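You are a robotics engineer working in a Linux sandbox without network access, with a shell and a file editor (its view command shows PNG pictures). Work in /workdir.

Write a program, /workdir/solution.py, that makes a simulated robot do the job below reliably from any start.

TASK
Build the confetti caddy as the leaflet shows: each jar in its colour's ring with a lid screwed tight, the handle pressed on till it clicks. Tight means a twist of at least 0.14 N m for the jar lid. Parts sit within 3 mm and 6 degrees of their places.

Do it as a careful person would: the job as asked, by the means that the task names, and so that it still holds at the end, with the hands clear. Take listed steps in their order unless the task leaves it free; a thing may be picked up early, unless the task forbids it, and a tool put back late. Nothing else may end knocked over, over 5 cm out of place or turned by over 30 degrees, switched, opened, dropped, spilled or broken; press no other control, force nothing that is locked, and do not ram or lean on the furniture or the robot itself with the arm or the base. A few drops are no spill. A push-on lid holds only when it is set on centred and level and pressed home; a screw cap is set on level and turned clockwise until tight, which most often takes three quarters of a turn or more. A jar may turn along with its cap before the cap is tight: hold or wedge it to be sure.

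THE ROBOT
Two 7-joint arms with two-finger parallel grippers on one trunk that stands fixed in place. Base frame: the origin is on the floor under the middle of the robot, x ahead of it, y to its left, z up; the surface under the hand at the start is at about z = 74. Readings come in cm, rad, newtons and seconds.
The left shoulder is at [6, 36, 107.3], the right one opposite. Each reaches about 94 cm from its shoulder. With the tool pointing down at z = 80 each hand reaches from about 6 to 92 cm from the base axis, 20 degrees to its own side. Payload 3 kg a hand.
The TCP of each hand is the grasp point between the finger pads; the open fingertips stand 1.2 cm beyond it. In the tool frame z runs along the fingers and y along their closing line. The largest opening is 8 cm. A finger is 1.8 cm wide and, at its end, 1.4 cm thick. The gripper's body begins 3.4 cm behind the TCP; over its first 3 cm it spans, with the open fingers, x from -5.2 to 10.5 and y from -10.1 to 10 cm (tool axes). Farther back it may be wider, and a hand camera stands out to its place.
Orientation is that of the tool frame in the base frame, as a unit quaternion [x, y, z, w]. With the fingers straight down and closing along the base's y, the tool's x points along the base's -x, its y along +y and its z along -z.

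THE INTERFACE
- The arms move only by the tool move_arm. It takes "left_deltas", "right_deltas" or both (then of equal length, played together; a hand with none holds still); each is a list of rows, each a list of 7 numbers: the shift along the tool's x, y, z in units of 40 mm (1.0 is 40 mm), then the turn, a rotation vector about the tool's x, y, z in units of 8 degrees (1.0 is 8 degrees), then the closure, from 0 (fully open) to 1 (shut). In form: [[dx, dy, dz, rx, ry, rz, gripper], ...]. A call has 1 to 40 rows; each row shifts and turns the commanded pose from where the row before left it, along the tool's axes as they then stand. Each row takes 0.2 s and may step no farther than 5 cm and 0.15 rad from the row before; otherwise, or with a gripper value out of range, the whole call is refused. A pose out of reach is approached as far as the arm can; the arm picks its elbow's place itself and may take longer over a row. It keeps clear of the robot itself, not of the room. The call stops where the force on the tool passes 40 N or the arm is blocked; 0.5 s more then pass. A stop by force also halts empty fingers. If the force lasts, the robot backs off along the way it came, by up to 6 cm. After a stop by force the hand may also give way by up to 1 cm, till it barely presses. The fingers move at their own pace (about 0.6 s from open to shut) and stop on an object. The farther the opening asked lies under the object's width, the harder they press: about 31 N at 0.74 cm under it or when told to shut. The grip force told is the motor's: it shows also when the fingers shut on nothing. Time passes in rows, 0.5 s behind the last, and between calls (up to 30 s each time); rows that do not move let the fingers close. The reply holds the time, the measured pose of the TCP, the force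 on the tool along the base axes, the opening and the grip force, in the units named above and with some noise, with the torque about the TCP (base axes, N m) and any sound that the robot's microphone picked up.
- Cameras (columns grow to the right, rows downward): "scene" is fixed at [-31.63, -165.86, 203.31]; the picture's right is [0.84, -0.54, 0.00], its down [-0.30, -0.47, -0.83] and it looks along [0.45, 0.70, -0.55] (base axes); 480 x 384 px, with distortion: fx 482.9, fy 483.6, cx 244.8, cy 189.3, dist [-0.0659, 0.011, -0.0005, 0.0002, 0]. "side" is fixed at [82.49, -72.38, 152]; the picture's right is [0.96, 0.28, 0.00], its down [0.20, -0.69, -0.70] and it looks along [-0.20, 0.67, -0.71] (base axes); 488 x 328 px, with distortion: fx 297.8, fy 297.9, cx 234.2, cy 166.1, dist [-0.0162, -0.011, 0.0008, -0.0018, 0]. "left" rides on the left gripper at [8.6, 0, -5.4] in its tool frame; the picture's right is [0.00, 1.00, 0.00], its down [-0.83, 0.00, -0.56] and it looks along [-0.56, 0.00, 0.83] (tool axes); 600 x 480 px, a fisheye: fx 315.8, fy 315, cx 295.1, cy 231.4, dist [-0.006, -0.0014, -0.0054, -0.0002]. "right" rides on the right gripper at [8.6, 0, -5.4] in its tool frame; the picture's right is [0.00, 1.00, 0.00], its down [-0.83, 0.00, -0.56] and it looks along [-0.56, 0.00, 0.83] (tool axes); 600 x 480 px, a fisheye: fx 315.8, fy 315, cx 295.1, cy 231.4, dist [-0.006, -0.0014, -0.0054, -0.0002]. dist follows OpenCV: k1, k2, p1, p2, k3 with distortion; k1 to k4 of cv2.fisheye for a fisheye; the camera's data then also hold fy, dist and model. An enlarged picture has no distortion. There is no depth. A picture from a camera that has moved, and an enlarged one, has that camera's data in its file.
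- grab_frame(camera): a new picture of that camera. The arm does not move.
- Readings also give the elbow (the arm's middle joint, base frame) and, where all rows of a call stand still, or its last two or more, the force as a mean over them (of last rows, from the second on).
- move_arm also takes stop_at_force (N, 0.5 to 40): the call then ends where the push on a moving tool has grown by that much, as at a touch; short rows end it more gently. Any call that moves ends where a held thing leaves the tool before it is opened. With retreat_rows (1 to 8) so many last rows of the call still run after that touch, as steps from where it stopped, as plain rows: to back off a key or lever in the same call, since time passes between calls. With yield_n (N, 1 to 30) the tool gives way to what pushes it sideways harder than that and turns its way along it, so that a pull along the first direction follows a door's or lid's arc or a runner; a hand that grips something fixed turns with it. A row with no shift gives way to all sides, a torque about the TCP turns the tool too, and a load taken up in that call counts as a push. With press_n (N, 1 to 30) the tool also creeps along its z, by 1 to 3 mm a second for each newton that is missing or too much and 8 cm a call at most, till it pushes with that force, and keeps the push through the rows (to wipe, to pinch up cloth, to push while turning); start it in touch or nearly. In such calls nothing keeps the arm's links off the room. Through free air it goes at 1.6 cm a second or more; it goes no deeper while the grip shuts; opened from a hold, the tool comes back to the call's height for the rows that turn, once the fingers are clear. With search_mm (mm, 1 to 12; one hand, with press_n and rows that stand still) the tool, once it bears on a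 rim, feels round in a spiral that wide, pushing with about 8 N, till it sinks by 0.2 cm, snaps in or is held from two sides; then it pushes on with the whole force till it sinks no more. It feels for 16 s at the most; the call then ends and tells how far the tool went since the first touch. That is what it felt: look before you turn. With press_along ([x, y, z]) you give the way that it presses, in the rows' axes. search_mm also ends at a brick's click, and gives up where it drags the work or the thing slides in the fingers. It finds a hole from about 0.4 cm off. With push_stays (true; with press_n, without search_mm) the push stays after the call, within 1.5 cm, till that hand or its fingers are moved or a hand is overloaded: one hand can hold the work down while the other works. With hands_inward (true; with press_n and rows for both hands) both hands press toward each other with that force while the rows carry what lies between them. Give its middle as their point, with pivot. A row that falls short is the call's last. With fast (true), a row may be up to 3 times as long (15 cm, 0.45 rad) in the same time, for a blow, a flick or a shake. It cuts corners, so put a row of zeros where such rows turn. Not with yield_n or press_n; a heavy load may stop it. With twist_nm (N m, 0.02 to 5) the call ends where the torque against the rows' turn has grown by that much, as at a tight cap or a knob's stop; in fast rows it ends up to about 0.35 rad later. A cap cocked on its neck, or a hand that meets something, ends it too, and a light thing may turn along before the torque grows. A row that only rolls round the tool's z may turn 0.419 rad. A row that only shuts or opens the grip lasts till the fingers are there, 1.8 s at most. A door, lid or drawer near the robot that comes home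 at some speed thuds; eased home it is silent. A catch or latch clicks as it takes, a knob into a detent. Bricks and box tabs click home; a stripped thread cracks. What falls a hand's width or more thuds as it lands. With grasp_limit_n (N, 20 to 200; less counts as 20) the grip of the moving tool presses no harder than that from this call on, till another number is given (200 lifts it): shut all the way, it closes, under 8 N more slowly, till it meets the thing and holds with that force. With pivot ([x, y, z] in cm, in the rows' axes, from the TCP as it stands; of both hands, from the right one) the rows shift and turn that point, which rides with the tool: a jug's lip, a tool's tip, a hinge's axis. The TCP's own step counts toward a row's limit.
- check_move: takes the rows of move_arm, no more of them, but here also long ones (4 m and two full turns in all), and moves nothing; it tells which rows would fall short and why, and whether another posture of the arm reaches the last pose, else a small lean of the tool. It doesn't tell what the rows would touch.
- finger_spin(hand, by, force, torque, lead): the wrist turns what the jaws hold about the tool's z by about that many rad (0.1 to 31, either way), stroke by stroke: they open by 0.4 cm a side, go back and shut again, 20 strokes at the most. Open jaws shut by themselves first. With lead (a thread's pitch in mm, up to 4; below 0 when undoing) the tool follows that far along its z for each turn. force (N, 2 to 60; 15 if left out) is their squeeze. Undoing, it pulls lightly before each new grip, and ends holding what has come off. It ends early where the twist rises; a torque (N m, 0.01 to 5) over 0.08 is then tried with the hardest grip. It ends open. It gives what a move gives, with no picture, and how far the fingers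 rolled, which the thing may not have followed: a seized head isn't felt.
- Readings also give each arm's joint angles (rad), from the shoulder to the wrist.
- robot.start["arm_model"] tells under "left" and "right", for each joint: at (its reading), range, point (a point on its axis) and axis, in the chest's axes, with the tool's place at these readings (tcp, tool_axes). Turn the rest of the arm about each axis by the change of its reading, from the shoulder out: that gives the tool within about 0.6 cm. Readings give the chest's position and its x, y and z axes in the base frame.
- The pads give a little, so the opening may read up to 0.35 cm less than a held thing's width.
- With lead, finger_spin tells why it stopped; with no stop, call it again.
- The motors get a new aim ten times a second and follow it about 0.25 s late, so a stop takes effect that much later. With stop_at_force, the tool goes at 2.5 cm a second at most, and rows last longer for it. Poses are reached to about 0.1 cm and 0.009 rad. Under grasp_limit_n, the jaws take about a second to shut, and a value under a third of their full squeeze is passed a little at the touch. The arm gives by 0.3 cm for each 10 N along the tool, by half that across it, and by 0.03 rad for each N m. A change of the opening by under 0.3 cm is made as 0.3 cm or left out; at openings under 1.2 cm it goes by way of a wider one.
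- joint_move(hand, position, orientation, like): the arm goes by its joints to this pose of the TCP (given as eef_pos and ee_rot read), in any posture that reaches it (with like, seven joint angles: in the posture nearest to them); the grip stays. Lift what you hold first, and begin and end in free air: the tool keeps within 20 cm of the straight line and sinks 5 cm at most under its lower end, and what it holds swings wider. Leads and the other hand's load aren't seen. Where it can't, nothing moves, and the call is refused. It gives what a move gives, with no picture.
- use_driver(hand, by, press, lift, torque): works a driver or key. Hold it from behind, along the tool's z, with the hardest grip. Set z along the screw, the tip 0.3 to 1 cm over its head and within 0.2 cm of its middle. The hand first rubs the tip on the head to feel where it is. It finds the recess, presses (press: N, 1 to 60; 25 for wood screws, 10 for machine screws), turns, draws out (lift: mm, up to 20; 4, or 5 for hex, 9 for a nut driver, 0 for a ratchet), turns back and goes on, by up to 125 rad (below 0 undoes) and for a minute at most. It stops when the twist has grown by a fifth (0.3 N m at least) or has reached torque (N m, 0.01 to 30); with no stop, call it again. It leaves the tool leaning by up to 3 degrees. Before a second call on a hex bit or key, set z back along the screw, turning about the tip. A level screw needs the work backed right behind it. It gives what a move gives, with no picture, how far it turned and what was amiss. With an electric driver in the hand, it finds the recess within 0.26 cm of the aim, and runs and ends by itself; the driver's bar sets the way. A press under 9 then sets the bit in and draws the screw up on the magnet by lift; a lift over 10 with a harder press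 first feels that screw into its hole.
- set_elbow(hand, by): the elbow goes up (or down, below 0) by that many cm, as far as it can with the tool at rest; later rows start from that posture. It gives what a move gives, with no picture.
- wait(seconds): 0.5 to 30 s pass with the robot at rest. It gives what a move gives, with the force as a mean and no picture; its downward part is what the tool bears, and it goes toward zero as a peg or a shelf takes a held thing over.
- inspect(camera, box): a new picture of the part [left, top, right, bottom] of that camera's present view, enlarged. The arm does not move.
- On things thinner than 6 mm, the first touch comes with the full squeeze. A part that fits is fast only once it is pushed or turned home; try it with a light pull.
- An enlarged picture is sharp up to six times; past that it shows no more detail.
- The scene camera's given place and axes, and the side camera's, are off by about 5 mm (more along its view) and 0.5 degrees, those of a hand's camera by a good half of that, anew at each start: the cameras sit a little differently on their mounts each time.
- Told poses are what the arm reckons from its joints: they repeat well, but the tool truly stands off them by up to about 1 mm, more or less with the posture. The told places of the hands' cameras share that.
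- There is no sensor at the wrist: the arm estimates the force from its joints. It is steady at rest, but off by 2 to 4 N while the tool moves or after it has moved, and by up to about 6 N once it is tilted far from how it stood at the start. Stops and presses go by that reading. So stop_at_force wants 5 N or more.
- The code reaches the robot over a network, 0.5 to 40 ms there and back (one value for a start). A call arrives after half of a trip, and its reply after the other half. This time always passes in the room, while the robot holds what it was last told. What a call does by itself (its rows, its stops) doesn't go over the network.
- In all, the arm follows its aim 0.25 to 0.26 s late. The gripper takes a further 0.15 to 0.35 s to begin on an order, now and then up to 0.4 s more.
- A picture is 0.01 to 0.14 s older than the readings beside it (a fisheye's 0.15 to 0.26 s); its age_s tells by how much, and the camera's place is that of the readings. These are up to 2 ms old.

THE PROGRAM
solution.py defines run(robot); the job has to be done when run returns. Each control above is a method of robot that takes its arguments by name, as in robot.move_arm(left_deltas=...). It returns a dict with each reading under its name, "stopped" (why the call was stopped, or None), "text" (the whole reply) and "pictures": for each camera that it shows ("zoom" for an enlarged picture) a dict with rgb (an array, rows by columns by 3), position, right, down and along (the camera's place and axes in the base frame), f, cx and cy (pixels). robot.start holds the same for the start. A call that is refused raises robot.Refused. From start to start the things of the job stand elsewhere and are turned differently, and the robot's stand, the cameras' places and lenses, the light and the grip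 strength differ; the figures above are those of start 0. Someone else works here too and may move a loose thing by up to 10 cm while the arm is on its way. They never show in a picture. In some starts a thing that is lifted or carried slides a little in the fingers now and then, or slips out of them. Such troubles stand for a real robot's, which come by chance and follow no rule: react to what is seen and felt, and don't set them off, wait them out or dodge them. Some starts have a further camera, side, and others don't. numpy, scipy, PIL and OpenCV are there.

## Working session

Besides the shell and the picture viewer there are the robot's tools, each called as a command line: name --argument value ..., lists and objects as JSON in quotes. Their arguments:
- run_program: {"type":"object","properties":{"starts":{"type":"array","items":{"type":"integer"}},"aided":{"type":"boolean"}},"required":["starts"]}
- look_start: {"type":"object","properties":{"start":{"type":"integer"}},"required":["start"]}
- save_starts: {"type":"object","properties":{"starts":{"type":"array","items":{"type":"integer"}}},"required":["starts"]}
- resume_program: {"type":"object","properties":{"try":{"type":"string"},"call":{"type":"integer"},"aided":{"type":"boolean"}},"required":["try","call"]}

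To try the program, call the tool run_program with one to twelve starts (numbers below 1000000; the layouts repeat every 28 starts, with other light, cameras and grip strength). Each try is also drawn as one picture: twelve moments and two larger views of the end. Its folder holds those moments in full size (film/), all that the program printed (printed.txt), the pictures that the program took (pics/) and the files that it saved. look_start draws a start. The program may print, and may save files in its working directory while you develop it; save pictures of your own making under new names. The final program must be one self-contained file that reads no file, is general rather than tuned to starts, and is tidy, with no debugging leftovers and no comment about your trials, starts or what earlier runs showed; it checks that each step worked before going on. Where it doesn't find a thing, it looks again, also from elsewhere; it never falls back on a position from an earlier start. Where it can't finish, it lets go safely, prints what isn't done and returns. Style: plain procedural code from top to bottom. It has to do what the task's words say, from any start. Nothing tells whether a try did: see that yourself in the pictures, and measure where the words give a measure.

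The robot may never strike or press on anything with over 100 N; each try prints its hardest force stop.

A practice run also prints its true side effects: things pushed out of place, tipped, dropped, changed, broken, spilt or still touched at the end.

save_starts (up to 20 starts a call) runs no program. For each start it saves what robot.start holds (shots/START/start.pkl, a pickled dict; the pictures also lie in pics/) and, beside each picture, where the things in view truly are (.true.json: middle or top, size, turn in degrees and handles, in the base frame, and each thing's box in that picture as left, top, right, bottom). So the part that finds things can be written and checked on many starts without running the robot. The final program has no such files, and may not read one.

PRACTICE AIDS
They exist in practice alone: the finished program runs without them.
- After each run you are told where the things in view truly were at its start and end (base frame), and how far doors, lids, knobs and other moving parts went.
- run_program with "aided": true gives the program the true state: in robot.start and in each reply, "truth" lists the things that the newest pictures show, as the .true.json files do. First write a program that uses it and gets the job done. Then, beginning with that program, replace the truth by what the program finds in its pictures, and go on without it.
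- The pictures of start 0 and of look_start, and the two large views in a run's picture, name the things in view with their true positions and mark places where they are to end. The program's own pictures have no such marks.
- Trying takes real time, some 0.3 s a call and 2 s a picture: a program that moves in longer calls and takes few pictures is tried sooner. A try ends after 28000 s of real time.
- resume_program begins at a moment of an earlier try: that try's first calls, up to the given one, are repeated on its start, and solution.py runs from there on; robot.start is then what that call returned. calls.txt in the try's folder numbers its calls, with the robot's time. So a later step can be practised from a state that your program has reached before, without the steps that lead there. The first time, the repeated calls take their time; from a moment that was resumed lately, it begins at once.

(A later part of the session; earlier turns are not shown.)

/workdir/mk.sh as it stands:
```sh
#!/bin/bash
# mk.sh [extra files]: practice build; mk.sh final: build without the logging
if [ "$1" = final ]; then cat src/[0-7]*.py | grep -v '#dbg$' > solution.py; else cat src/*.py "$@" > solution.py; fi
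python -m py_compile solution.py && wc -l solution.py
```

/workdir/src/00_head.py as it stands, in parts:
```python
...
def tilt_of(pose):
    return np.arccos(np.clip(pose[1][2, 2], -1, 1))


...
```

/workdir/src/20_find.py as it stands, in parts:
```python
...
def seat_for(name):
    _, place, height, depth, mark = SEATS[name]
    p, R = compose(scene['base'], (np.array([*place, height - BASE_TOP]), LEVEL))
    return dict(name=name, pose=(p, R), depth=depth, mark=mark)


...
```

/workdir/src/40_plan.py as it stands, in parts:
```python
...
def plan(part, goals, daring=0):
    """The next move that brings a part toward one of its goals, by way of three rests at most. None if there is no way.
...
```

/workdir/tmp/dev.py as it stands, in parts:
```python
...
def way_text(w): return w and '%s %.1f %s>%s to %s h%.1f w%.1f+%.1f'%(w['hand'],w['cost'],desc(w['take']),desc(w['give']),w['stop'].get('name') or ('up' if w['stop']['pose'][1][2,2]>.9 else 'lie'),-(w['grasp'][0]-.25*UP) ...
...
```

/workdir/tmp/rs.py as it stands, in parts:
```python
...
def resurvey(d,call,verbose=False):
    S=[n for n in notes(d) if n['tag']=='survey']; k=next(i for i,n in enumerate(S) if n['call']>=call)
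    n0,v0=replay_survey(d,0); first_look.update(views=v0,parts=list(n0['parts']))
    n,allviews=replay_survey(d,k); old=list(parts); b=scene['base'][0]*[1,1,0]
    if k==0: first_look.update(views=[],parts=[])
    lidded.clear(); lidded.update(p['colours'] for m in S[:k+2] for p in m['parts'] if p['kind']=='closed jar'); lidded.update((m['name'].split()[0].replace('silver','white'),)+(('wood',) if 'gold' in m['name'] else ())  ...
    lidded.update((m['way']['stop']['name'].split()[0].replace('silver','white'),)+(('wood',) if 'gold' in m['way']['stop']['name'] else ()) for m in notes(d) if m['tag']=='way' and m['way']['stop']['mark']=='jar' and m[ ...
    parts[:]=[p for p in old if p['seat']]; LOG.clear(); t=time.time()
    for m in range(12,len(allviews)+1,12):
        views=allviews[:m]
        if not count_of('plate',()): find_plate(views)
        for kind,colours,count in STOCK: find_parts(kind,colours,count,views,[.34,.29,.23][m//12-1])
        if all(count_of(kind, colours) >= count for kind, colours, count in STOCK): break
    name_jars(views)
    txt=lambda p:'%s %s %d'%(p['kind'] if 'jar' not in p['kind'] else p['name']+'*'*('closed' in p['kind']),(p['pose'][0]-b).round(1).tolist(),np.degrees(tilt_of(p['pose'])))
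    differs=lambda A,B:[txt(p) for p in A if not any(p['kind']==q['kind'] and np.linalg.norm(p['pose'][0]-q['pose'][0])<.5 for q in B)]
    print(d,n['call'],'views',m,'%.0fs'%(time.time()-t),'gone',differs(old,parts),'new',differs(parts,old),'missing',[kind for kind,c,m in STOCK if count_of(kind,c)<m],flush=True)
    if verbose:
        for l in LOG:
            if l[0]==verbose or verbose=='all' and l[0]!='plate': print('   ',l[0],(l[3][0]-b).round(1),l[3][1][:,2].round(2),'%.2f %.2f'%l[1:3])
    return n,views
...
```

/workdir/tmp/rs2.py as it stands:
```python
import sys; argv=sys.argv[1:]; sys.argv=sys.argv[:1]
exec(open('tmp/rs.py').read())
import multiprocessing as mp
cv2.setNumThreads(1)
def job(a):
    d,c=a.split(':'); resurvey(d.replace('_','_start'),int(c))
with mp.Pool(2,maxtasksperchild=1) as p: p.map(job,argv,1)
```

```bash
cd /workdir && cat src/60_handle.py
```

```text
# ---------------------------------------------------------------- picking and placing

def aim(part, pose, near):
    """The tool pose, in an orientation near the given one, at which a gripped part has a given pose."""
    p, R = part['grasp']
    tool = pose[1] @ R.T if part['kind'] == 'plate' else turn(swing(near @ R[:, 2], pose[1][:, 2])) @ near
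    return pose[0] - tool @ p, tool


def check_neighbours(part, view):
    """Makes sure that the loose parts round a part, as far as they show, still are where they were."""
    for other in others(part):
        kind, pose = other['kind'], other['pose']
        if not other['seat'] and np.linalg.norm(pose[0] - part['pose'][0]) < 16:
            clear = unobstructed(view, kind, pose[0], other)
            if share_seen(kind, pose, clear) > .6:
                quality = match(kind, lock_on(kind, pose, [clear], .4, .1), [clear])
                note('neighbour', kind=kind, pose=pose, quality=quality)  #dbg
                if quality < .12:
                    raise Trouble(f'a {kind} beside the {part["name"]} has moved')


def look_at(robot, hand, part, earlier=None):
    """Measures a resting part from close by, together with an earlier picture or with a wide one that shows its neighbours."""
    if earlier is None:
        earlier = wide_view(robot, hand)
        check_neighbours(part, earlier)
    expected = part['pose']
    view = close_view(robot, hand, expected[0], 14 if part['kind'] == 'plate' else 6)
    if refit(part, [earlier, view]) < .25 or match(part['kind'], part['pose'], [view]) < .15:
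        misses.append(expected)
        raise Trouble(f'the {part["name"]} is not where it was')
    return view


def slipped_poses(part, pose, tool, views):
    """Fits of a gripped part to the pictures, starting from where it may have slid, leant or swung to between the pads."""
    kind, across, pads = part['kind'], tool[1][:, 1], tool[0] + np.outer([.25, -.4, .9], tool[1][:, 2])
    if kind == 'plate':
        return [fit(kind, pose, views, size * np.array([.1, .1, .15, .03, .03, .05]), size * .3, pose[1]) for size in (1, 2, 4)]
    sight = unit(pose[0] - tool[0] - tool[1] @ CAMERA_PLACE)
    if kind != 'lid' and abs(sight @ pose[1][:, 2]) > .93:
        # Seen end-on, a swivel cannot be told from a shift, so only small shifts across the line of sight are measured.
        start = lock_on(kind, pose, views, .25, .05, frame=np.column_stack([np.cross(across, sight), across, sight]))
        return [fit(kind, start, views, [.03, .03, .03, .01, .01, .01], .1)]
    down, reach = unit(across[2] * across - UP), .4 if kind == 'lid' else 1.4
    frame, starts = np.column_stack([down, np.cross(across, down) * .5, across]), []
    for swivel in 0, *np.outer([.03, .06, .11, .18, .26, .35, .45], [-1, 1]).ravel():
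        leans = [turned(pose, swivel * across + a * np.cross(across, pose[1][:, 2]), pads[0]) for a in np.linspace(-.06, .06, 7)]
        slides = [lock_on(kind, (p + .3 * reach * down, R), views, reach, .07, frame=frame) for p, R in leans]
        starts.append(max(slides, key=lambda start: match(kind, start, views)))
    starts = pose, starts[0], *sorted(starts[1:], key=lambda start: -match(kind, start, views))[:3]
    fits = [fit(kind, start, views, [.08, .05, .08, .015, .025, .015], .2, tool[1], pads[0]) for start in starts]
    return [found for found in fits if within(dict(part, pose=found), pads, .2).any()]


def locate_held(part, tool, views, doubt):
    """Measures where a part that may have slid in the fingers is; a new pose must match better by doubt, a far one by more."""
    kind, pose = part['kind'], compose(tool, part['grasp'])
    choices = pose, *slipped_poses(part, pose, tool, views)
    qualities = [match(kind, choice, views) for choice in choices]
    changes = np.array([np.linalg.norm(surface(kind) @ (R - pose[1]).T + p - pose[0], axis=1).max() for p, R in choices])
    best = np.argmax(qualities - doubt * (changes > 0) - .4 * np.minimum(changes, .6))
    part['pose'] = choices[best]
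    note('hold', kind=kind, before=pose, pose=part['pose'], quality=qualities[best], seen=share_seen(kind, pose, views[0]), tool=tool, all=qualities, choices=choices, changes=changes)  #dbg
    if qualities[best] < .2:
        raise Trouble(f'the {part["name"]} does not sit in the fingers as it should')
    part['grasp'] = compose(invert(tool), part['pose'])


def holds(hand, part):
    return abs(readings[hand + '_gripper_width'] - part['width'] + .1) < .45


def check_hold(robot, hand, doubt=.06):
    """Makes sure that the hand still carries its part and measures how that sits; gives the picture taken."""
    part, tool = loads[hand], tool_pose(hand)
    if not holds(hand, part):
        raise Trouble(f'the {part["name"]} has slipped in the fingers')
    view = close_view(robot, hand, compose(tool, part['grasp'])[0] - UP * 2, 14 if part['kind'] == 'plate' else 7)
    locate_held(part, tool, [view], doubt)
    return view


def grip(robot, hand, part):
    """Shuts the fingers on a part, which centres it between them."""
    set_grip(robot, hand, 0)
    if not holds(hand, part):
        set_grip(robot, hand, max(part['width'], readings[hand + '_gripper_width']) + PLAY)
        misses.append(part['pose'])
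        raise Trouble(f'the fingers missed the {part["name"]}')
    part['grasp'] = centred(compose(invert(tool_pose(hand)), part['pose']))
    loads[hand] = part


def reach_for(robot, part, way):
    """Brings the open fingers round a part, looking at it on the way down, and shuts them."""
    hand = way['hand']
    part.update(pose=way['start'], grasp=way['grasp'], width=way['width'])
    goal = lambda: aim(part, part['pose'], way['take'])
    park(robot, OTHER[hand])
    set_grip(robot, hand, opening(part['kind'], part['pose'], way))
    top = (part['pose'][0] + surface(part['kind']) @ part['pose'][1].T)[:, 2].max()
    gap = max(top - goal()[0][2], 0) + 1.8
    travel(robot, hand, drawn_back(goal(), gap + 4))
    view = look_at(robot, hand, part)
    move(robot, **{hand: [drawn_back(goal(), gap)]})
    look_at(robot, hand, part, view)
    move(robot, **{hand: [drawn_back(goal(), gap)]})
    if feel(robot, hand, goal(), 7) and np.linalg.norm(tool_pose(hand)[0] - goal()[0]) > .25:
        raise Trouble(f'the fingers met something beside the {part["name"]}')
    grip(robot, hand, part)
    part['origin'] = seat_for(part['seat']) if part['seat'] else dict(pose=part['pose'], depth=2.2, mark=None)


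def lift(robot, hand):
    """Draws the gripped part straight up out of its place; a jar that leans in a ring is set upright first."""
    part = loads[hand]
    part['seat'] = None
    for ring in [seat_for(f'{colour} jar') for colour in RINGS if 'jar' in part['kind'] and tilt_of(part['pose']) > .1]:
        if np.linalg.norm(part['pose'][0] - ring['pose'][0]) < 1.2:
            move(robot, **{hand: [aim(part, raised(ring['pose'], .4), tool_pose(hand)[1])]})
            part['origin'] = ring
    end = raised(tool_pose(hand), 6)
    if feel(robot, hand, end, 20, .5):
        raise Trouble(f'the {part["name"]} did not come along')
    check_hold(robot, hand, -.03)


def find_seat(robot, hand, name, view):
    """The pose of a seat as seen from where the hand is: by the whole caddy first, then by its hole, ring or jar."""
    shows = name == 'well plate' or track_caddy([wide_view(robot, hand)], .8) > .3
    seat = seat_for(name)
    (p, R), mark = seat['pose'], seat['mark']
    if mark in MARK_HEIGHTS:
        pose = np.append(p[:2], scene['base'][0][2] + MARK_HEIGHTS[mark]), R
        view = unobstructed(view, mark, pose[0], part_in(name.replace('lid', 'jar')))
        found = fit(mark, lock_on(mark, pose, [view], .25, .06), [view], [.1, .1, .02, 0, 0, 0], .15)
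        note('mark', kind=mark, before=pose, pose=found, quality=match(mark, found, [view]), seen=share_seen(mark, found, view))  #dbg
        if match(mark, found, [view]) > .3:
            p, shows = np.append(found[0][:2], p[2]), True
    if not shows:
        raise Trouble('the caddy is not where it was')
    return p, R


def sink(robot, hand, height, stop):
    """Lowers the tool until what it holds bears; where that is above the given height, feels for the way in."""
    left = lambda: tool_pose(hand)[0][2] - height
    beyond = .6 if stop['mark'] else max(height - TABLE - 1, .6)
    push = lambda force: feel(robot, hand, raised(tool_pose(hand), -left() - beyond), force, .2)

    def hop(blocked, count, shifted):
        # A long part would swivel in the fingers if it were dragged, so it hops outward from the first touch.
        first = tool_pose(hand)
        for k in range(1, count + 1):
            if left() > blocked:
                move(robot, **{hand: [raised(tool_pose(hand), .5), raised(shifted(first, np.sqrt(k) * heading(2.4 * k)), .5)]})
                push(6)
                note('search', name=stop.get('name'), left=left())  #dbg

    push(7)
    note('touch', name=stop.get('name'), left=left())  #dbg
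    on_plate = stop['depth'] - 1 if stop['mark'] in ('ring', 'tool hole') else np.inf
    hop(on_plate, 16, lambda pose, way: (pose[0] + .14 * way, pose[1]))
    for twist in (.01, -.02, .03, -.04) * (stop['depth'] > 0):
        if not .35 < left() < on_plate:
            break
        press(robot, hand, 10)
        p, R = tool_pose(hand)
        if left() > max(stop['depth'] - .45, .35):
            press(robot, hand, 12, search_mm=3)
        elif left() > .35 and stop['mark'] == 'tool hole':
            mouth = np.append(loads[hand]['pose'][0][:2], scene['base'][0][2] + MARK_HEIGHTS['tool hole'])
            hop(.35, 18, lambda pose, way: turned(pose, .022 * way, mouth))
            break
        elif left() > .35:
            play(robot, {hand: [(p + .3 * UP, R), (p + .3 * UP, turn(UP * twist) @ R)]})
        push(7)
        note('search', name=stop.get('name'), left=left())  #dbg
    return left()


def set_down(robot, hand, stop, near):
    """Brings the carried part to a seat or a rest and lowers it until it bears there."""
    part, pose = loads[hand], stop['pose']
    travel(robot, hand, raised(aim(part, pose, near), stop['depth'] + 2.5))
    view = check_hold(robot, hand)
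    if stop['mark']:
        pose = find_seat(robot, hand, stop['name'], view)
    goal = aim(part, pose, near)
    move(robot, **{hand: [raised(goal, stop['depth'] + 2), raised(goal, stop['depth'] + .6)]})
    part['pose'] = pose
    left = sink(robot, hand, goal[0][2], stop)
    part['pose'] = compose(tool_pose(hand), part['grasp'])
    if left > .5 or stop['mark'] and left < -.5:
        raise Trouble(f'the {part["name"]} did not go home')


def let_go(robot, hand, seat):
    """Opens the fingers, draws them off and checks that the part has stayed."""
    part = loads.pop(hand)
    set_grip(robot, hand, opening(part['kind'], part['pose'], dict(part, play=PLAY)))
    part['seat'] = seat
    move(robot, **{hand: [drawn_back(tool_pose(hand), distance) for distance in (4, 6)]})
    quality = refit(part, [close_view(robot, hand, part['pose'][0], 14 if part['kind'] == 'plate' else 6)])
    if quality < .2 or seat and not sits_in(part, seat):
        part['seat'] = None
        raise Trouble(f'the {part["name"]} did not stay where it was put')
    if seat:
        note('seated', name=seat, pose=part['pose'], seat=seat_for(seat)['pose'])  #dbg
        part['pose'] = seat_for(seat)['pose']


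def bring(robot, part, goals, way):
    """Brings a part to one of its goals, by way of rests where that needs another grip. The hand still holds it there."""
    for _ in range(5):
        if way is None:
            break
        note('way', name=part['name'], way=way)  #dbg
        if way['stop'].get('name') == 'well plate':
            # The plate will hide the base, so the base is measured beforehand from the same posture.
            park(robot, OTHER[way['hand']])
            travel(robot, way['hand'], (way['stop']['pose'][0] + UP * (way['stop']['depth'] + 4.3), way['give']))
            if track_caddy([wide_view(robot, way['hand'])], .8) < .3:
                raise Trouble('the base is not where it was')
        reach_for(robot, part, way)
        lift(robot, way['hand'])
        set_down(robot, way['hand'], way['stop'], way['arc'][0] if way['stop']['mark'] == 'jar' else way['give'])
        if any(way['stop'] is goal for goal in goals):
            return way
        let_go(robot, way['hand'], None)
        way = plan(part, goals)
    raise Trouble(f'no way to bring the {part["name"]} to its place')


def put_away(robot, hand):
    """Puts a carried part back where it came from, or else on a free place that suits the grip."""
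    part, tries = loads[hand], 0
    with contextlib.suppress(Trouble):
        check_hold(robot, hand, -.03)
    for stop in part['origin'], *rests_for(part, False), *rests_for(part, True):
        costs = grasp_costs(part, stop['pose'], [dict(part, play=PLAY, penalty=0)], obstacles(part))[HANDS.index(hand), 0]
        if hand in loads and tries < 2 and np.isfinite(costs.min()):
            tries += 1
            with contextlib.suppress(Trouble):
                park(robot, OTHER[hand])
                set_down(robot, hand, stop, tool_choices(stop['pose'], part['grasp'])[1][costs.argmin()])
                let_go(robot, hand, stop.get('name'))


def rise(robot, hand):
    """Takes a hand up and away; an arm whose shoulder or wrist has flipped goes back into its usual posture."""
    p, R = tool = tool_pose(hand)
    clear = (p - 8 * R[:, 2], R) if R[2, 2] > -.3 else drawn_back(tool, 5)
    angles = readings[hand + '_joint angles']
    flipped = abs(angles[0]) > 1.8 or abs(angles[2]) > 1.8 or angles[5] < 0
    height = 106 if flipped else 0 if hand in loads else 100
    play(robot, {hand: line(hand, tool, clear) + line(hand, clear, raised(clear, max(height - clear[0][2], 0)))})
    if flipped:
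        place, usual = PARKED[hand][0] + 8 * UP, [.3 * SIDE[hand], .1, 0, 2, 0, 1, .3 * SIDE[hand]]
        readings.update(robot.joint_move(hand=hand, position=place.tolist(), orientation=[0, 1, 0, 0], like=usual))


def free_hands(robot):
    """Leaves both hands empty and clear of the work, whatever they were doing."""
    for hand in sorted(HANDS, key=lambda hand: hand in loads):
        if hand in loads and readings[hand + '_gripper_width'] > .5:
            rise(robot, hand)
            put_away(robot, hand)
        if loads.pop(hand, None) and readings[hand + '_gripper_width'] > .5:
            feel(robot, hand, raised(tool_pose(hand), TABLE + 1 - tool_pose(hand)[0][2]), 7)
        set_grip(robot, hand, min(readings[hand + '_gripper_width'] + PLAY, 8))
        rise(robot, hand)
```

```bash
cd /workdir && cat src/70_job.py src/90_debug.py
```

```text
# ---------------------------------------------------------------- lids

def screw_in_place(robot, hand, jar, arc, angle):
    """Turns a lid clockwise on its jar, stroke by stroke, under a light push."""
    while angle > 0:
        start, stroke = tool_pose(hand), min(angle, max(len(arc) - 1, 1) * AROUND[1])
        axis = compose(start, jar['grasp'])[0]
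        turning = lambda pose, by: [(axis + turn(UP * a) @ (pose[0] - axis), turn(UP * a) @ pose[1])
                                    for a in np.linspace(0, by, int(abs(by) / .14) + 2)]
        if press(robot, hand, 6, turning(start, -stroke)) or not holds(hand, jar):
            raise Trouble(f'the lid of the {jar["name"]} does not turn')
        angle -= stroke
        note('stroke', stroke=stroke, drop=start[0][2] - tool_pose(hand)[0][2])  #dbg
        if angle > 0:
            back = turning(raised(turning(start, -stroke)[-1], tool_pose(hand)[0][2] - start[0][2]), min(stroke, angle))
            set_grip(robot, hand, jar['width'] + PLAY)
            play(robot, {hand: [raised(pose, .3) for pose in back]})
            move(robot, **{hand: back[-1:]})
            set_grip(robot, hand, 0)


def hand_over(robot, part, giver, taker, width):
    """Shuts one hand on a part that the other holds, and opens the other."""
    held = dict(part)
    part['width'] = width
    try:
        grip(robot, taker, part)
    except Trouble:
        part.update(held)
        raise
    del loads[giver]
    set_grip(robot, giver, held['width'] + 2.2)
    if not holds(taker, part):
        raise Trouble(f'the {part["name"]} has slipped out of the {taker} hand')


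def meeting_place(hand, height):
    """A place in the air before the caddy where the hands can work together."""
    x, y, _ = scene['base'][0]
    return np.array([max(x - 14, 52), y / 2 + 4 * SIDE[hand], height])


def sideways(hand, bearing):
    """The orientation of a level tool that points toward the other arm's side, by a bearing from straight ahead."""
    return pointing(-bearing * SIDE[hand], 1.62, -bearing * SIDE[hand])


def take_over(robot, hand, part, R, height, width):
    """Takes a part from the other hand, coming from the side in an orientation R and gripping it at a height."""
    beside = lambda gap: (part['pose'][0] + height * part['pose'][1][:, 2] - (gap + .25) * R[:, 2], R)
    set_grip(robot, hand, width + 2.2)
    travel(robot, hand, beside(8))
    part['pose'] = fit(part['kind'], part['pose'], [close_view(robot, hand, part['pose'][0], 7)], [.1, .1, 0, 0, 0, 0], .3, R)
    move(robot, **{hand: [beside(3)]})
    if feel(robot, hand, beside(0), 8):
        raise Trouble(f'the {hand} hand met the {part["name"]} too early')
    hand_over(robot, part, OTHER[hand], hand, width)


def withdraw(robot, hand):
    p, R = tool_pose(hand)
    move(robot, **{hand: [(p - 8 * R[:, 2], R)]})
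    park(robot, hand)


def tighten(robot, hand, jar):
    """Holds a lifted jar by its body with the other hand and turns its lid until the twist is high enough."""
    helper = OTHER[hand]
    travel(robot, hand, aim(jar, (meeting_place(hand, 97), LEVEL), DOWN))
    check_hold(robot, hand)
    carry = dict(jar), tool_pose(hand)[1]
    take_over(robot, helper, jar, sideways(helper, 1.35), -2.2, 3.8)
    p, axes = jar['pose']
    over = p + 4.95 * axes[:, 2], turn(swing(UP, axes[:, 2])) @ DOWN
    move(robot, **{hand: [over]})
    readings.update(robot.finger_spin(hand=hand, by=9, force=20, torque=.22, lead=3.5))
    note('spin', text=readings['text'][-130:], stopped=readings['stopped'])  #dbg
    jar['fast'] = 'rose to the torque' in str(readings['stopped'])
    move(robot, **{hand: [over]})
    close_view(robot, helper, jar['pose'][0], 7); note('spun', name=jar['name'])  #dbg
    # The felt twist is noisy, so a last stroke goes on until the lightly shut fingers slide on the lid.
    set_grip(robot, hand, 0, grasp_limit_n=24)
    play(robot, {hand: [(over[0], over[1] @ turn(UP * angle)) for angle in np.linspace(.1, .8, 8)]})
    set_grip(robot, hand, 5.6, grasp_limit_n=200)
    close_view(robot, helper, jar['pose'][0], 7); note('spun', name=jar['name'])  #dbg
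    move(robot, **{hand: [aim(carry[0], jar['pose'], carry[1])]})
    hand_over(robot, jar, helper, hand, 3.4)
    withdraw(robot, helper)
    check_hold(robot, hand, -.03)


def close_jar(robot, name, part, way):
    """Starts a lid on a seated jar, takes the jar out to tighten the lid, and puts it back into its ring."""
    jar, ring = part_in(name.replace('lid', 'jar')), seat_for(name.replace('lid', 'jar'))
    if part is jar:
        reach_for(robot, jar, dict(way, take=way['arc'][0]))
    else:
        lidded.add(jar['colours'])
        way = bring(robot, part, [way['goal']], way)
        parts[:] = others(part)
        jar.update(kind='closed jar', width=part['width'], grasp=compose(part['grasp'], (-UP * LID_ON_JAR, LEVEL)), origin=ring)
        loads[way['hand']] = jar
    hand = way['hand']
    screw_in_place(robot, hand, jar, way['arc'], 4.4)
    lift(robot, hand)
    tighten(robot, hand, jar)
    set_down(robot, hand, ring, way['give'])
    let_go(robot, hand, ring['name'])
    if not jar['fast']:
        raise Trouble(f'the {name} did not get tight')


# ---------------------------------------------------------------- the job

def move_aside(robot, part, suits):
    """Brings a part to a rest that suits; tells whether there was a way to."""
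    rests = [rest for lying in (False, True) for rest in rests_for(part, lying) if suits(rest)]
    way = plan(part, rests)
    if way:
        let_go(robot, bring(robot, part, rests, way)['hand'], None)
    return way


def clear_round_base(robot):
    """Moves aside the lids and the handle where the built caddy would keep the hands from them."""
    caddy = [block(scene['base'], 6.25, 12.5, .2, 80.2), block(scene['base'], 3.4, 6.2, 2.2, 86), block(scene['base'], 0, 10.6, 1, 87)]
    for part in parts:
        if part['kind'] in ('lid', 'handle') and not part['seat'] and distances(part['pose'][0], caddy) < 12:
            ways = grasps(part['kind'])
            cost = lambda pose: grasp_costs(part, pose, ways, np.vstack([obstacles(part), caddy])).min()
            if cost(part['pose']) > 8:
                move_aside(robot, part, lambda rest: cost(rest['pose']) < 3)


def turn_over(robot, lid):
    """Passes a lid that lies open side up to the other hand, which takes it by its top and puts it down the right way."""
    lid['pose'] = lid['pose'][0], lid['pose'][1] @ DOWN
    move_aside(robot, lid, lambda rest: tilt_of(rest['pose']) < .1)
    way = plan(lid, rests_for(lid, False))
    if way:
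        giver, taker = way['hand'], OTHER[way['hand']]
        reach_for(robot, lid, way)
        lift(robot, giver)
        travel(robot, giver, aim(lid, (meeting_place(taker, 100), sideways(giver, 1.55) @ DOWN), sideways(giver, 1.55)))
        check_hold(robot, giver)
        take_over(robot, taker, lid, sideways(taker, 1.55) @ turn(-1.57 * SIDE[taker] * UP), -.5, 3.4)
        lid['grasp'] = lid['grasp'][0], lid['grasp'][1] @ DOWN
        withdraw(robot, giver)
        put_away(robot, taker)


def push_out(robot, part):
    """Pushes a lying part along its axis to where there is more room; tells whether there was a way to."""
    push = abs(part['pose'][1][2, 2]) < .3 and plan_push(part)
    if push:
        hand, start, end = push
        note('push', hand=hand, start=start, end=end)  #dbg
        park(robot, OTHER[hand])
        set_grip(robot, hand, 0)
        travel(robot, hand, drawn_back(start, 5))
        if not feel(robot, hand, start, 7):
            feel(robot, hand, end, 10)
        clear = tool_pose(hand)[0] + unit(start[0] - end[0]), start[1]
        move(robot, **{hand: [clear, drawn_back(clear, 5)]})
    return push


def make_room(robot, part):
    """Frees a part that cannot be gripped by a push, or by taking its nearest neighbours away, seated jars included."""
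    apart = lambda thing: np.linalg.norm((thing['pose'][0] - part['pose'][0])[:2])
    near = [other for other in others(part) if apart(other) < 13 and (not other['seat'] or 'jar' in other['kind'])]
    for other in sorted(near, key=apart)[:3]:
        if push_out(robot, part):
            return
        if move_aside(robot, other, lambda rest: apart(rest) > 14) and move_aside(robot, part, lambda rest: True):
            return
    push_out(robot, part)


def press_handle(robot, handle, way):
    """Pushes the handle down on its post with the shut fingertips, harder and harder until it clicks."""
    hand, R = way['hand'], way['give']
    clicked = lambda: any('snap' in sound for sound in sounds)
    if not clicked():
        park(robot, OTHER[hand])
        touching = handle['pose'][0] + 4.2 * UP - 1.15 * R[:, 2], R
        travel(robot, hand, raised(touching, 3))
        set_grip(robot, hand, 0)
        feel(robot, hand, raised(touching, -1), 6, .2)
        for force in 12, 18, 24, 30:
            if not clicked():
                press(robot, hand, force)
                note('press', force=force, z=tool_pose(hand)[0] - touching[0], clicked=clicked())  #dbg
        if not clicked():
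            feel(robot, hand, raised(tool_pose(hand), -.4), 8, .05)
        move(robot, **{hand: [raised(touching, 5)]})
    handle['fast'] = clicked()
    if not handle['fast']:
        raise Trouble('the handle did not click')


def steps_left():
    """The steps that are not done; a lid has to be tight on a seated jar, and the handle has to have clicked."""
    done = [part['seat'] for part in parts if part['kind'] != 'handle']
    done += [part['seat'].replace('jar', 'lid') for part in parts if part['seat'] and part.get('fast')]
    return [name for name in SEATS if name not in done]


def parts_for(name):
    """The parts that could go to a seat: upright ones before others, near ones before far ones."""
    kind, begun = SEATS[name][0], part_in(name.replace('lid', 'jar'))
    if begun and begun['kind'] != 'jar':
        return [begun]
    loose = [part for part in parts if part['name'] in (name, kind) and part['name'] != 'jar' and not part['seat']]
    return sorted(loose, key=lambda part: (tilt_of(part['pose']) > .1, np.linalg.norm(part['pose'][0] - seat_for(name)['pose'][0])))


def next_step(robot):
    """The next step of the leaflet; among steps of one kind, an easy one goes before an awkward one."""
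    left, options = steps_left(), []
    for name in [name for name in left if SEATS[name][0] == SEATS[left[0]][0]]:
        for part in parts_for(name)[:3]:
            seat = seat_for(part['seat'] or name)
            way = plan(part, [seat])
            if way:
                options.append((name, part, dict(way, goal=seat)))
                if way['cost'] < 2 * REGRASP:
                    return options[-1]
    if not options:
        for part in parts_for(left[0])[:1]:
            (turn_over if part['kind'] == 'lid' and tilt_of(part['pose']) > 2.4 else make_room)(robot, part)
        raise Trouble(f'no part for the {left[0]} is in sight and in reach')
    return min(options, key=lambda option: option[2]['cost'])


def build(robot):
    while steps_left():
        name, part, way = next_step(robot)
        if SEATS[name][0] == 'lid':
            close_jar(robot, name, part, way)
        elif part['seat']:
            press_handle(robot, part, way)
        else:
            sounds.clear()
            let_go(robot, bring(robot, part, [way['goal']], way)['hand'], name)
        note('done', name=name)  #dbg


def run(robot):
    readings.update(robot.start)
    fewest, idle = len(SEATS), 0
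    while idle < 5:
        try:
            if 'wood' not in scene:
                find_work(robot, (0, 6, -6, 3, -3)[idle])
            survey(robot)
            if not steps_left():
                break
            clear_round_base(robot)
            build(robot)
        except (Trouble, robot.Refused) as trouble:
            print('Looking again:', trouble)
            note('trouble', text=str(trouble))  #dbg
            with contextlib.suppress(robot.Refused):
                free_hands(robot)
        idle = 0 if len(steps_left()) < fewest else idle + 1
        fewest = min(fewest, len(steps_left()))
    for hand in HANDS:
        with contextlib.suppress(Trouble, robot.Refused, KeyError):
            park(robot, hand)
    print('Not done: ' + ', '.join(steps_left()) if steps_left() else 'The caddy is built.')


import pickle, time, traceback, copy
LOG, NOTES, COUNT = [], [], dict(calls=0, pictures=0)


def note(tag, **data):
    NOTES.append(copy.deepcopy(dict(data, tag=tag, time=readings.get('time'), call=COUNT['calls'], picture=COUNT['pictures'], truth=COUNT.get('truth'))))
    if tag in ('done', 'trouble', 'survey'):
        pickle.dump(NOTES, open('notes.pkl', 'wb'))
    if tag in ('done', 'survey'):
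        pickle.dump(dict(scene=scene, parts=parts, mounts=mounts, lidded=lidded, closures=closures), open('state%d.pkl' % COUNT['calls'], 'wb'))


def log_move(paths, options):
    NOTES.append(dict(tag='move', call=COUNT['calls'], time=readings['time'], options=options, stopped=readings['stopped'], text=readings['text'],
                      ends={h: p[-1] for h, p in paths.items()}, tools={h: tool_pose(h) for h in paths}))


class Watched:
    def __init__(self, robot):
        self.robot, self.start, self.Refused = robot, robot.start, robot.Refused

    def __getattr__(self, name):
        def call(**arguments):
            COUNT['calls'] += 1
            reply = getattr(self.robot, name)(**arguments)
            if reply.get('pictures'):
                COUNT['pictures'] += 1
                COUNT['truth'] = [(t['name'], t.get('centre'), t.get('yaw'), t.get('tilt')) for t in reply.get('truth', [])]
            return reply
        return call


plain_run = run


def run(robot):
    began = time.time()
    try:
        plain_run(Watched(robot))
    except Exception:
        print(*[l for l in traceback.format_exc().splitlines() if "File" in l][-3:], traceback.format_exc().splitlines()[-1])
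    pickle.dump(NOTES, open('notes.pkl', 'wb'))
    print('sim %.0f real %.0f calls %d' % (readings['time'], time.time() - began, COUNT['calls']))
```

```bash
cd /workdir && export OMP_NUM_THREADS=1 && (timeout 500 python tmp/rs.py 037_start39 265 jar 2>&1 | cut -c1-400 | tail -20); cat tmp/dev.py
```

```text
037_start39 265 views 12 26s gone [] new [] missing []
    jar [ 17.3 -12.1  78.5] [ 0.  0. -1.] 0.61 0.61
    jar [  2.6 -30.3  79.2] [0. 0. 1.] 0.72 0.67
    jar [ -1.3 -20.7  79.2] [0. 0. 1.] 0.83 0.78
    jar [-22.1 -31.9  78.4] [0. 0. 1.] 0.69 0.64
    jar [ 10.4 -29.8  79.3] [0. 0. 1.] 0.67 0.62
import sys,glob,json,numpy as np,cv2,time
from scipy.spatial.transform import Rotation
np.set_printoptions(precision=3,suppress=True,linewidth=200)
def loadp(path):
    c=json.load(open(path[:-4]+'.json')); c['dist']=np.array(c.get('dist',[])); c['rgb']=cv2.imread(path)[:,:,::-1].copy(); return c
def save(p,rgb): cv2.imwrite(p,np.ascontiguousarray(np.clip(rgb,0,255).astype(np.uint8)[:,:,::-1]))
def grid(ims,cols,size=None):
    if size: ims=[cv2.resize(i,size,interpolation=cv2.INTER_CUBIC) for i in ims]
    ims=list(ims)
    while len(ims)%cols: ims.append(ims[0]*0)
    return np.vstack([np.hstack(ims[i:i+cols]) for i in range(0,len(ims),cols)])
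UP=np.array([0.,0,1]); HANDS=('left','right')
def turn(v): return Rotation.from_rotvec(v).as_matrix()
def unit(v): return v/(np.linalg.norm(v,axis=-1,keepdims=True)+1e-12)
def overlay(v,items,c=None,rad=None,size=500,flip=True):
    im=np.float32(v['rgb']); k=size/max(im.shape[:2]); o=np.zeros(2)
    if c is not None:
        u=project(v,np.array(c,float)); r=rad/np.linalg.norm(c-v['eye'])*v['f'][0]; k=size/2/r; o=u-r
    im=cv2.warpAffine(im,np.array([[k,0,-k*o[0]],[0,k,-k*o[1]]],float),(size,size),flags=cv2.INTER_CUBIC)
    for kind,ps in items:
        for u in (project(v,edges(kind,ps,v,.15)[0])-o)*k:
            if abs(u).max()<5000: cv2.circle(im,tuple(int(x*16) for x in u),13,(0,255,0) if kind!='jar' else (255,0,0),-1,cv2.LINE_AA,4)
    return im[::-1,::-1].copy() if flip else im
def load_src(*names):
    for f in sorted(glob.glob('src/*.py')):
        if not names or any(n in f for n in names): exec(compile(open(f).read(),f,'exec'),globals())
def survey017(d):
    L=json.load(open(d+'log.json')); scene.clear(); parts.clear(); mounts.update(left=np.zeros(6),right=np.zeros(6))
    W=[make_view(loadp(f),'left' if 'left' in f else 'right',8) for f in sorted(glob.glob(d+'pics/*_left.png')+glob.glob(d+'pics/*_right.png'))]
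    Z=[make_view(loadp(f),HANDS[i//3],8) for i,f in enumerate(sorted(glob.glob(d+'pics/*zoom.png')))]
    return L['truth'],W,Z
import pickle,os
def survey(d,cache=True):
    L=json.load(open(d+'log.json')); scene.clear(); parts.clear(); mounts.update(left=np.zeros(6),right=np.zeros(6))
    W=[make_view(loadp(f),'left' if 'left' in f else 'right',8) for f in sorted(glob.glob(d+'pics/*_left.png')+glob.glob(d+'pics/*_right.png'))]
    zs=sorted(glob.glob(d+'pics/*zoom.png'))
    Z=[make_view(loadp(f),HANDS[i//3],8) for i,f in enumerate(zs[-6:])]
    X=[make_view(loadp(f),'right',8) for f in zs[:-6]]
    if cache and os.path.exists(d+'cal.pkl'):
        m,base,mat=pickle.load(open(d+'cal.pkl','rb')); mounts.update(m)
    else:
        mat,s=find_slab('mat',W[4:6],np.array([65,0]),45,75,np.radians(np.arange(-12,13,2)))
        base,s2=find_slab('base',W[4:6],mat[0],17,44,np.radians(np.arange(-12,13,2)))
        base=lock_on('base',base,W[4:8],2,.25,turn(np.arange(-.3,.31,.02)[:,None]*UP))
        base,n=calibrate(W[2:]+Z,base); base,n=calibrate(W[2:]+Z,base)
        mat=lock_on('mat',(mat[0],base[1]),W[2:10],2,.25); mat=fit('mat',mat,W[2:10],[1,1,0,0,0,.01])
        pickle.dump((dict(mounts),base,mat),open(d+'cal.pkl','wb'))
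    for v in W+Z+X: apply_mount(v)
    scene.update(base=base,mat=mat); scene['first mat']=mat
    return L['truth'],W,Z,X
SURVEYS=sorted(glob.glob('runs/01[78]_start*/'),key=lambda d:int(d.split('start')[1][:-1]))
def why(part,pose,n=4,ways=None):
    blocks=obstacles(part); res=[]
    for way in ways or grasps(part['kind']):
        P,Rs=tool_choices(pose,way['grasp']); pts,needs=hand_points(opening(part['kind'],pose,way))
        for hand in HANDS:
            be,_=shortfalls(hand,P,Rs,blocks)
            for a in np.flatnonzero(be<3):
                pl=P[a]+pts@Rs[a].T; sp=distances(pl,blocks)-needs; i=sp.argmin()
                res.append((min(sp[i],-be[a]),hand,way,Rs[a],be[a],sp[i],pts[i],pl[i]))
    for m,hand,w,R,be,sp,pt,pl in sorted(res,key=lambda r:-r[0])[:n]:
        j=np.argmin([distances(pl,[b]) for b in blocks]); g=w['grasp']
        print('   %.2f %s h%.1f w%.1f+%.1f pen %.1f tilt %d yaw %d beyond %.1f spare %.2f pt %s'%(m,hand,-(g[0]-UP*.25)@g[1][:,2],w['width'],w['play'],w['penalty'],np.degrees(np.arccos(min(1,-R[2,2]))),np.degrees(np.arctan2(-R[1,0],-R[0,0])),be,sp,pt.round(1)),'obst',(blocks[j,:2]-scene['base'][0][:2]).round(1),blocks[j,6])
desc=lambda R:'%d/%d'%(np.degrees(np.arccos(min(1,-R[2,2]))),np.degrees(np.arctan2(-R[1,0],-R[0,0])))
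def way_text(w): return w and '%s %.1f %s>%s to %s h%.1f w%.1f+%.1f'%(w['hand'],w['cost'],desc(w['take']),desc(w['give']),w['stop'].get('name') or ('up' if w['stop']['pose'][1][2,2]>.9 else 'lie'),-(w['grasp'][0]-.25*UP)@w['grasp'][1][:,2],w['width'],w['play'])
def notes(d): return pickle.load(open('runs/%s/notes.pkl'%d,'rb'))
def pics(d): return [f for f in sorted(glob.glob('runs/%s/pics/*.png'%d),key=lambda f:(int(os.path.basename(f).split('_')[0]),f)) if not os.path.basename(f).startswith('000_')]
def picture(d,i,hand=None,width=8):
    f=pics(d)[i-1]; return make_view(loadp(f),hand or ('left' if 'left' in f else 'right'),width)
def replay_survey(d,k=0):
    n=[n for n in notes(d) if n['tag']=='survey'][k]; scene.clear(); scene.update(n['scene']); scene.setdefault('first mat',[m for m in notes(d) if m['tag']=='survey'][0]['scene']['mat']); mounts.update(n['mounts']); parts[:]=n['parts']
    return n,[picture(d,i) for i in range(n['picture']-n.get('views',12)+1,n['picture']+1)]
LOG=[]
def note(*a,**k): pass
def any_view(d,i,N,width=None):
    f=pics(d)[i-1]; pic=loadp(f); tools={}; widths=dict(left=8,right=8); import re
    c=min([m['call'] for m in N if m.get('picture',0)>=i] or [10**9])
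    for n in N:
        if n['tag']=='move' and n['call']<=c:
            tools.update(n['tools']); widths={h:float(re.search(h+'_gripper_width: (.*)',n['text'])[1]) for h in HANDS}
    hand='left' if 'left' in f else 'right' if 'right' in f else min(tools,key=lambda h:np.linalg.norm(tools[h][0]+tools[h][1]@CAMERA_PLACE-pic['position']))
    return make_view(pic,hand,width or widths[hand])
```

```bash
cd /workdir && export OMP_NUM_THREADS=1 && cat > tmp/t1.py <<'E'
import sys; sys.argv=sys.argv[:1]
exec(open('tmp/rs.py').read())
n,v=resurvey('037_start39',265)
for p in parts:
    if 'jar' in p['kind'] and tilt_of(p['pose'])>2:
        t=time.time(); w=plan(p,[seat_for(p['name'])]); print(p['name'],way_text(w),time.time()-t)
        for k in range(4):
            if not w or w['stop'].get('name'): break
            p['pose']=w['stop']['pose']; w=plan(p,[seat_for(p['name'])]); print('  then',way_text(w))
E
timeout 550 python tmp/t1.py 2>&1 | cut -c1-300 | tail
```

```text
037_start39 265 views 12 26s gone [] new [] missing []
blue jar right 29.1 60/165>29/90 to lie h-3.0 w3.8+1.2 19.50801968574524
  then right 13.6 0/90>0/180 to lie h-1.0 w3.8+1.2
  then right 4.9 44/180>45/59 to blue jar h4.8 w3.0+1.2
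```

```bash
cd /workdir && export OMP_NUM_THREADS=1 && ls runs | awk -F_ '{print $1}' | uniq -c | tail -8; ls runs | grep -E '^03[3-7]' | tr '\n' ' '
```

```text
     12 030
      8 031
      8 032
      8 033
      8 034
      3 035
      8 036
      8 037
033_start1 033_start12 033_start15 033_start20 033_start22 033_start24 033_start3 033_start5 034_start17 034_start18 034_start19 034_start21 034_start23 034_start25 034_start26 034_start27 035_start0 035_start23 035_start4 036_start28 036_start32 036_start34 036_start45 036_start46 036_start47 036_start49 036_start51 037_start30 037_start31 037_start39 037_start40 037_start53 037_start54 037_start55 037_start56 
```

```bash
cd /workdir && export OMP_NUM_THREADS=1 && sed -i "s/np.linalg.norm(p\['pose'\]\[0\]-q\['pose'\]\[0\])<.5 for q in B/np.linalg.norm(p['pose'][0]-q['pose'][0])<.5 and (p['kind']=='pillar' or p['pose'][1][:,2]@q['pose'][1][:,2]>.95) for q in B/" tmp/rs.py && timeout 570 python tmp/rs2.py 036_28:0 036_32:0 036_34:0 036_45:0 036_46:0 036_47:0 036_49:0 036_51:0 034_25:0 034_26:0 034_27:0 033_1:0 033_3:0 033_12:0 033_24:0 2>&1 | cut -c1-300
```

```text
036_start32 47 views 12 25s gone [] new [] missing []
036_start34 47 views 12 23s gone [] new [] missing []
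036_start45 47 views 12 27s gone [] new [] missing []
036_start46 47 views 12 22s gone [] new [] missing []
036_start28 83 views 36 124s gone [] new [] missing ['lid']
036_start47 48 views 12 25s gone [] new [] missing []
036_start49 47 views 12 25s gone [] new [] missing []
036_start51 47 views 12 25s gone [] new [] missing []
034_start25 47 views 12 45s gone [] new [] missing []
034_start26 47 views 12 46s gone [] new [] missing []
033_start1 47 views 12 32s gone ['blue jar [18.7, -17.3, 77.2] 71', 'lid [-20.9, -32.2, 75.2] 19'] new ['blue jar* [18.6, -17.3, 77.0] 74'] missing []
034_start27 47 views 12 45s gone [] new [] missing []
033_start3 48 views 12 45s gone [] new [] missing []
033_start12 47 views 12 79s gone [] new [] missing []
033_start24 49 views 12 48s gone [] new [] missing []
```

```bash
cd /workdir && ./mk.sh && cp -r src tmp/src_ctx13_start
```

```text
1885 solution.py
```

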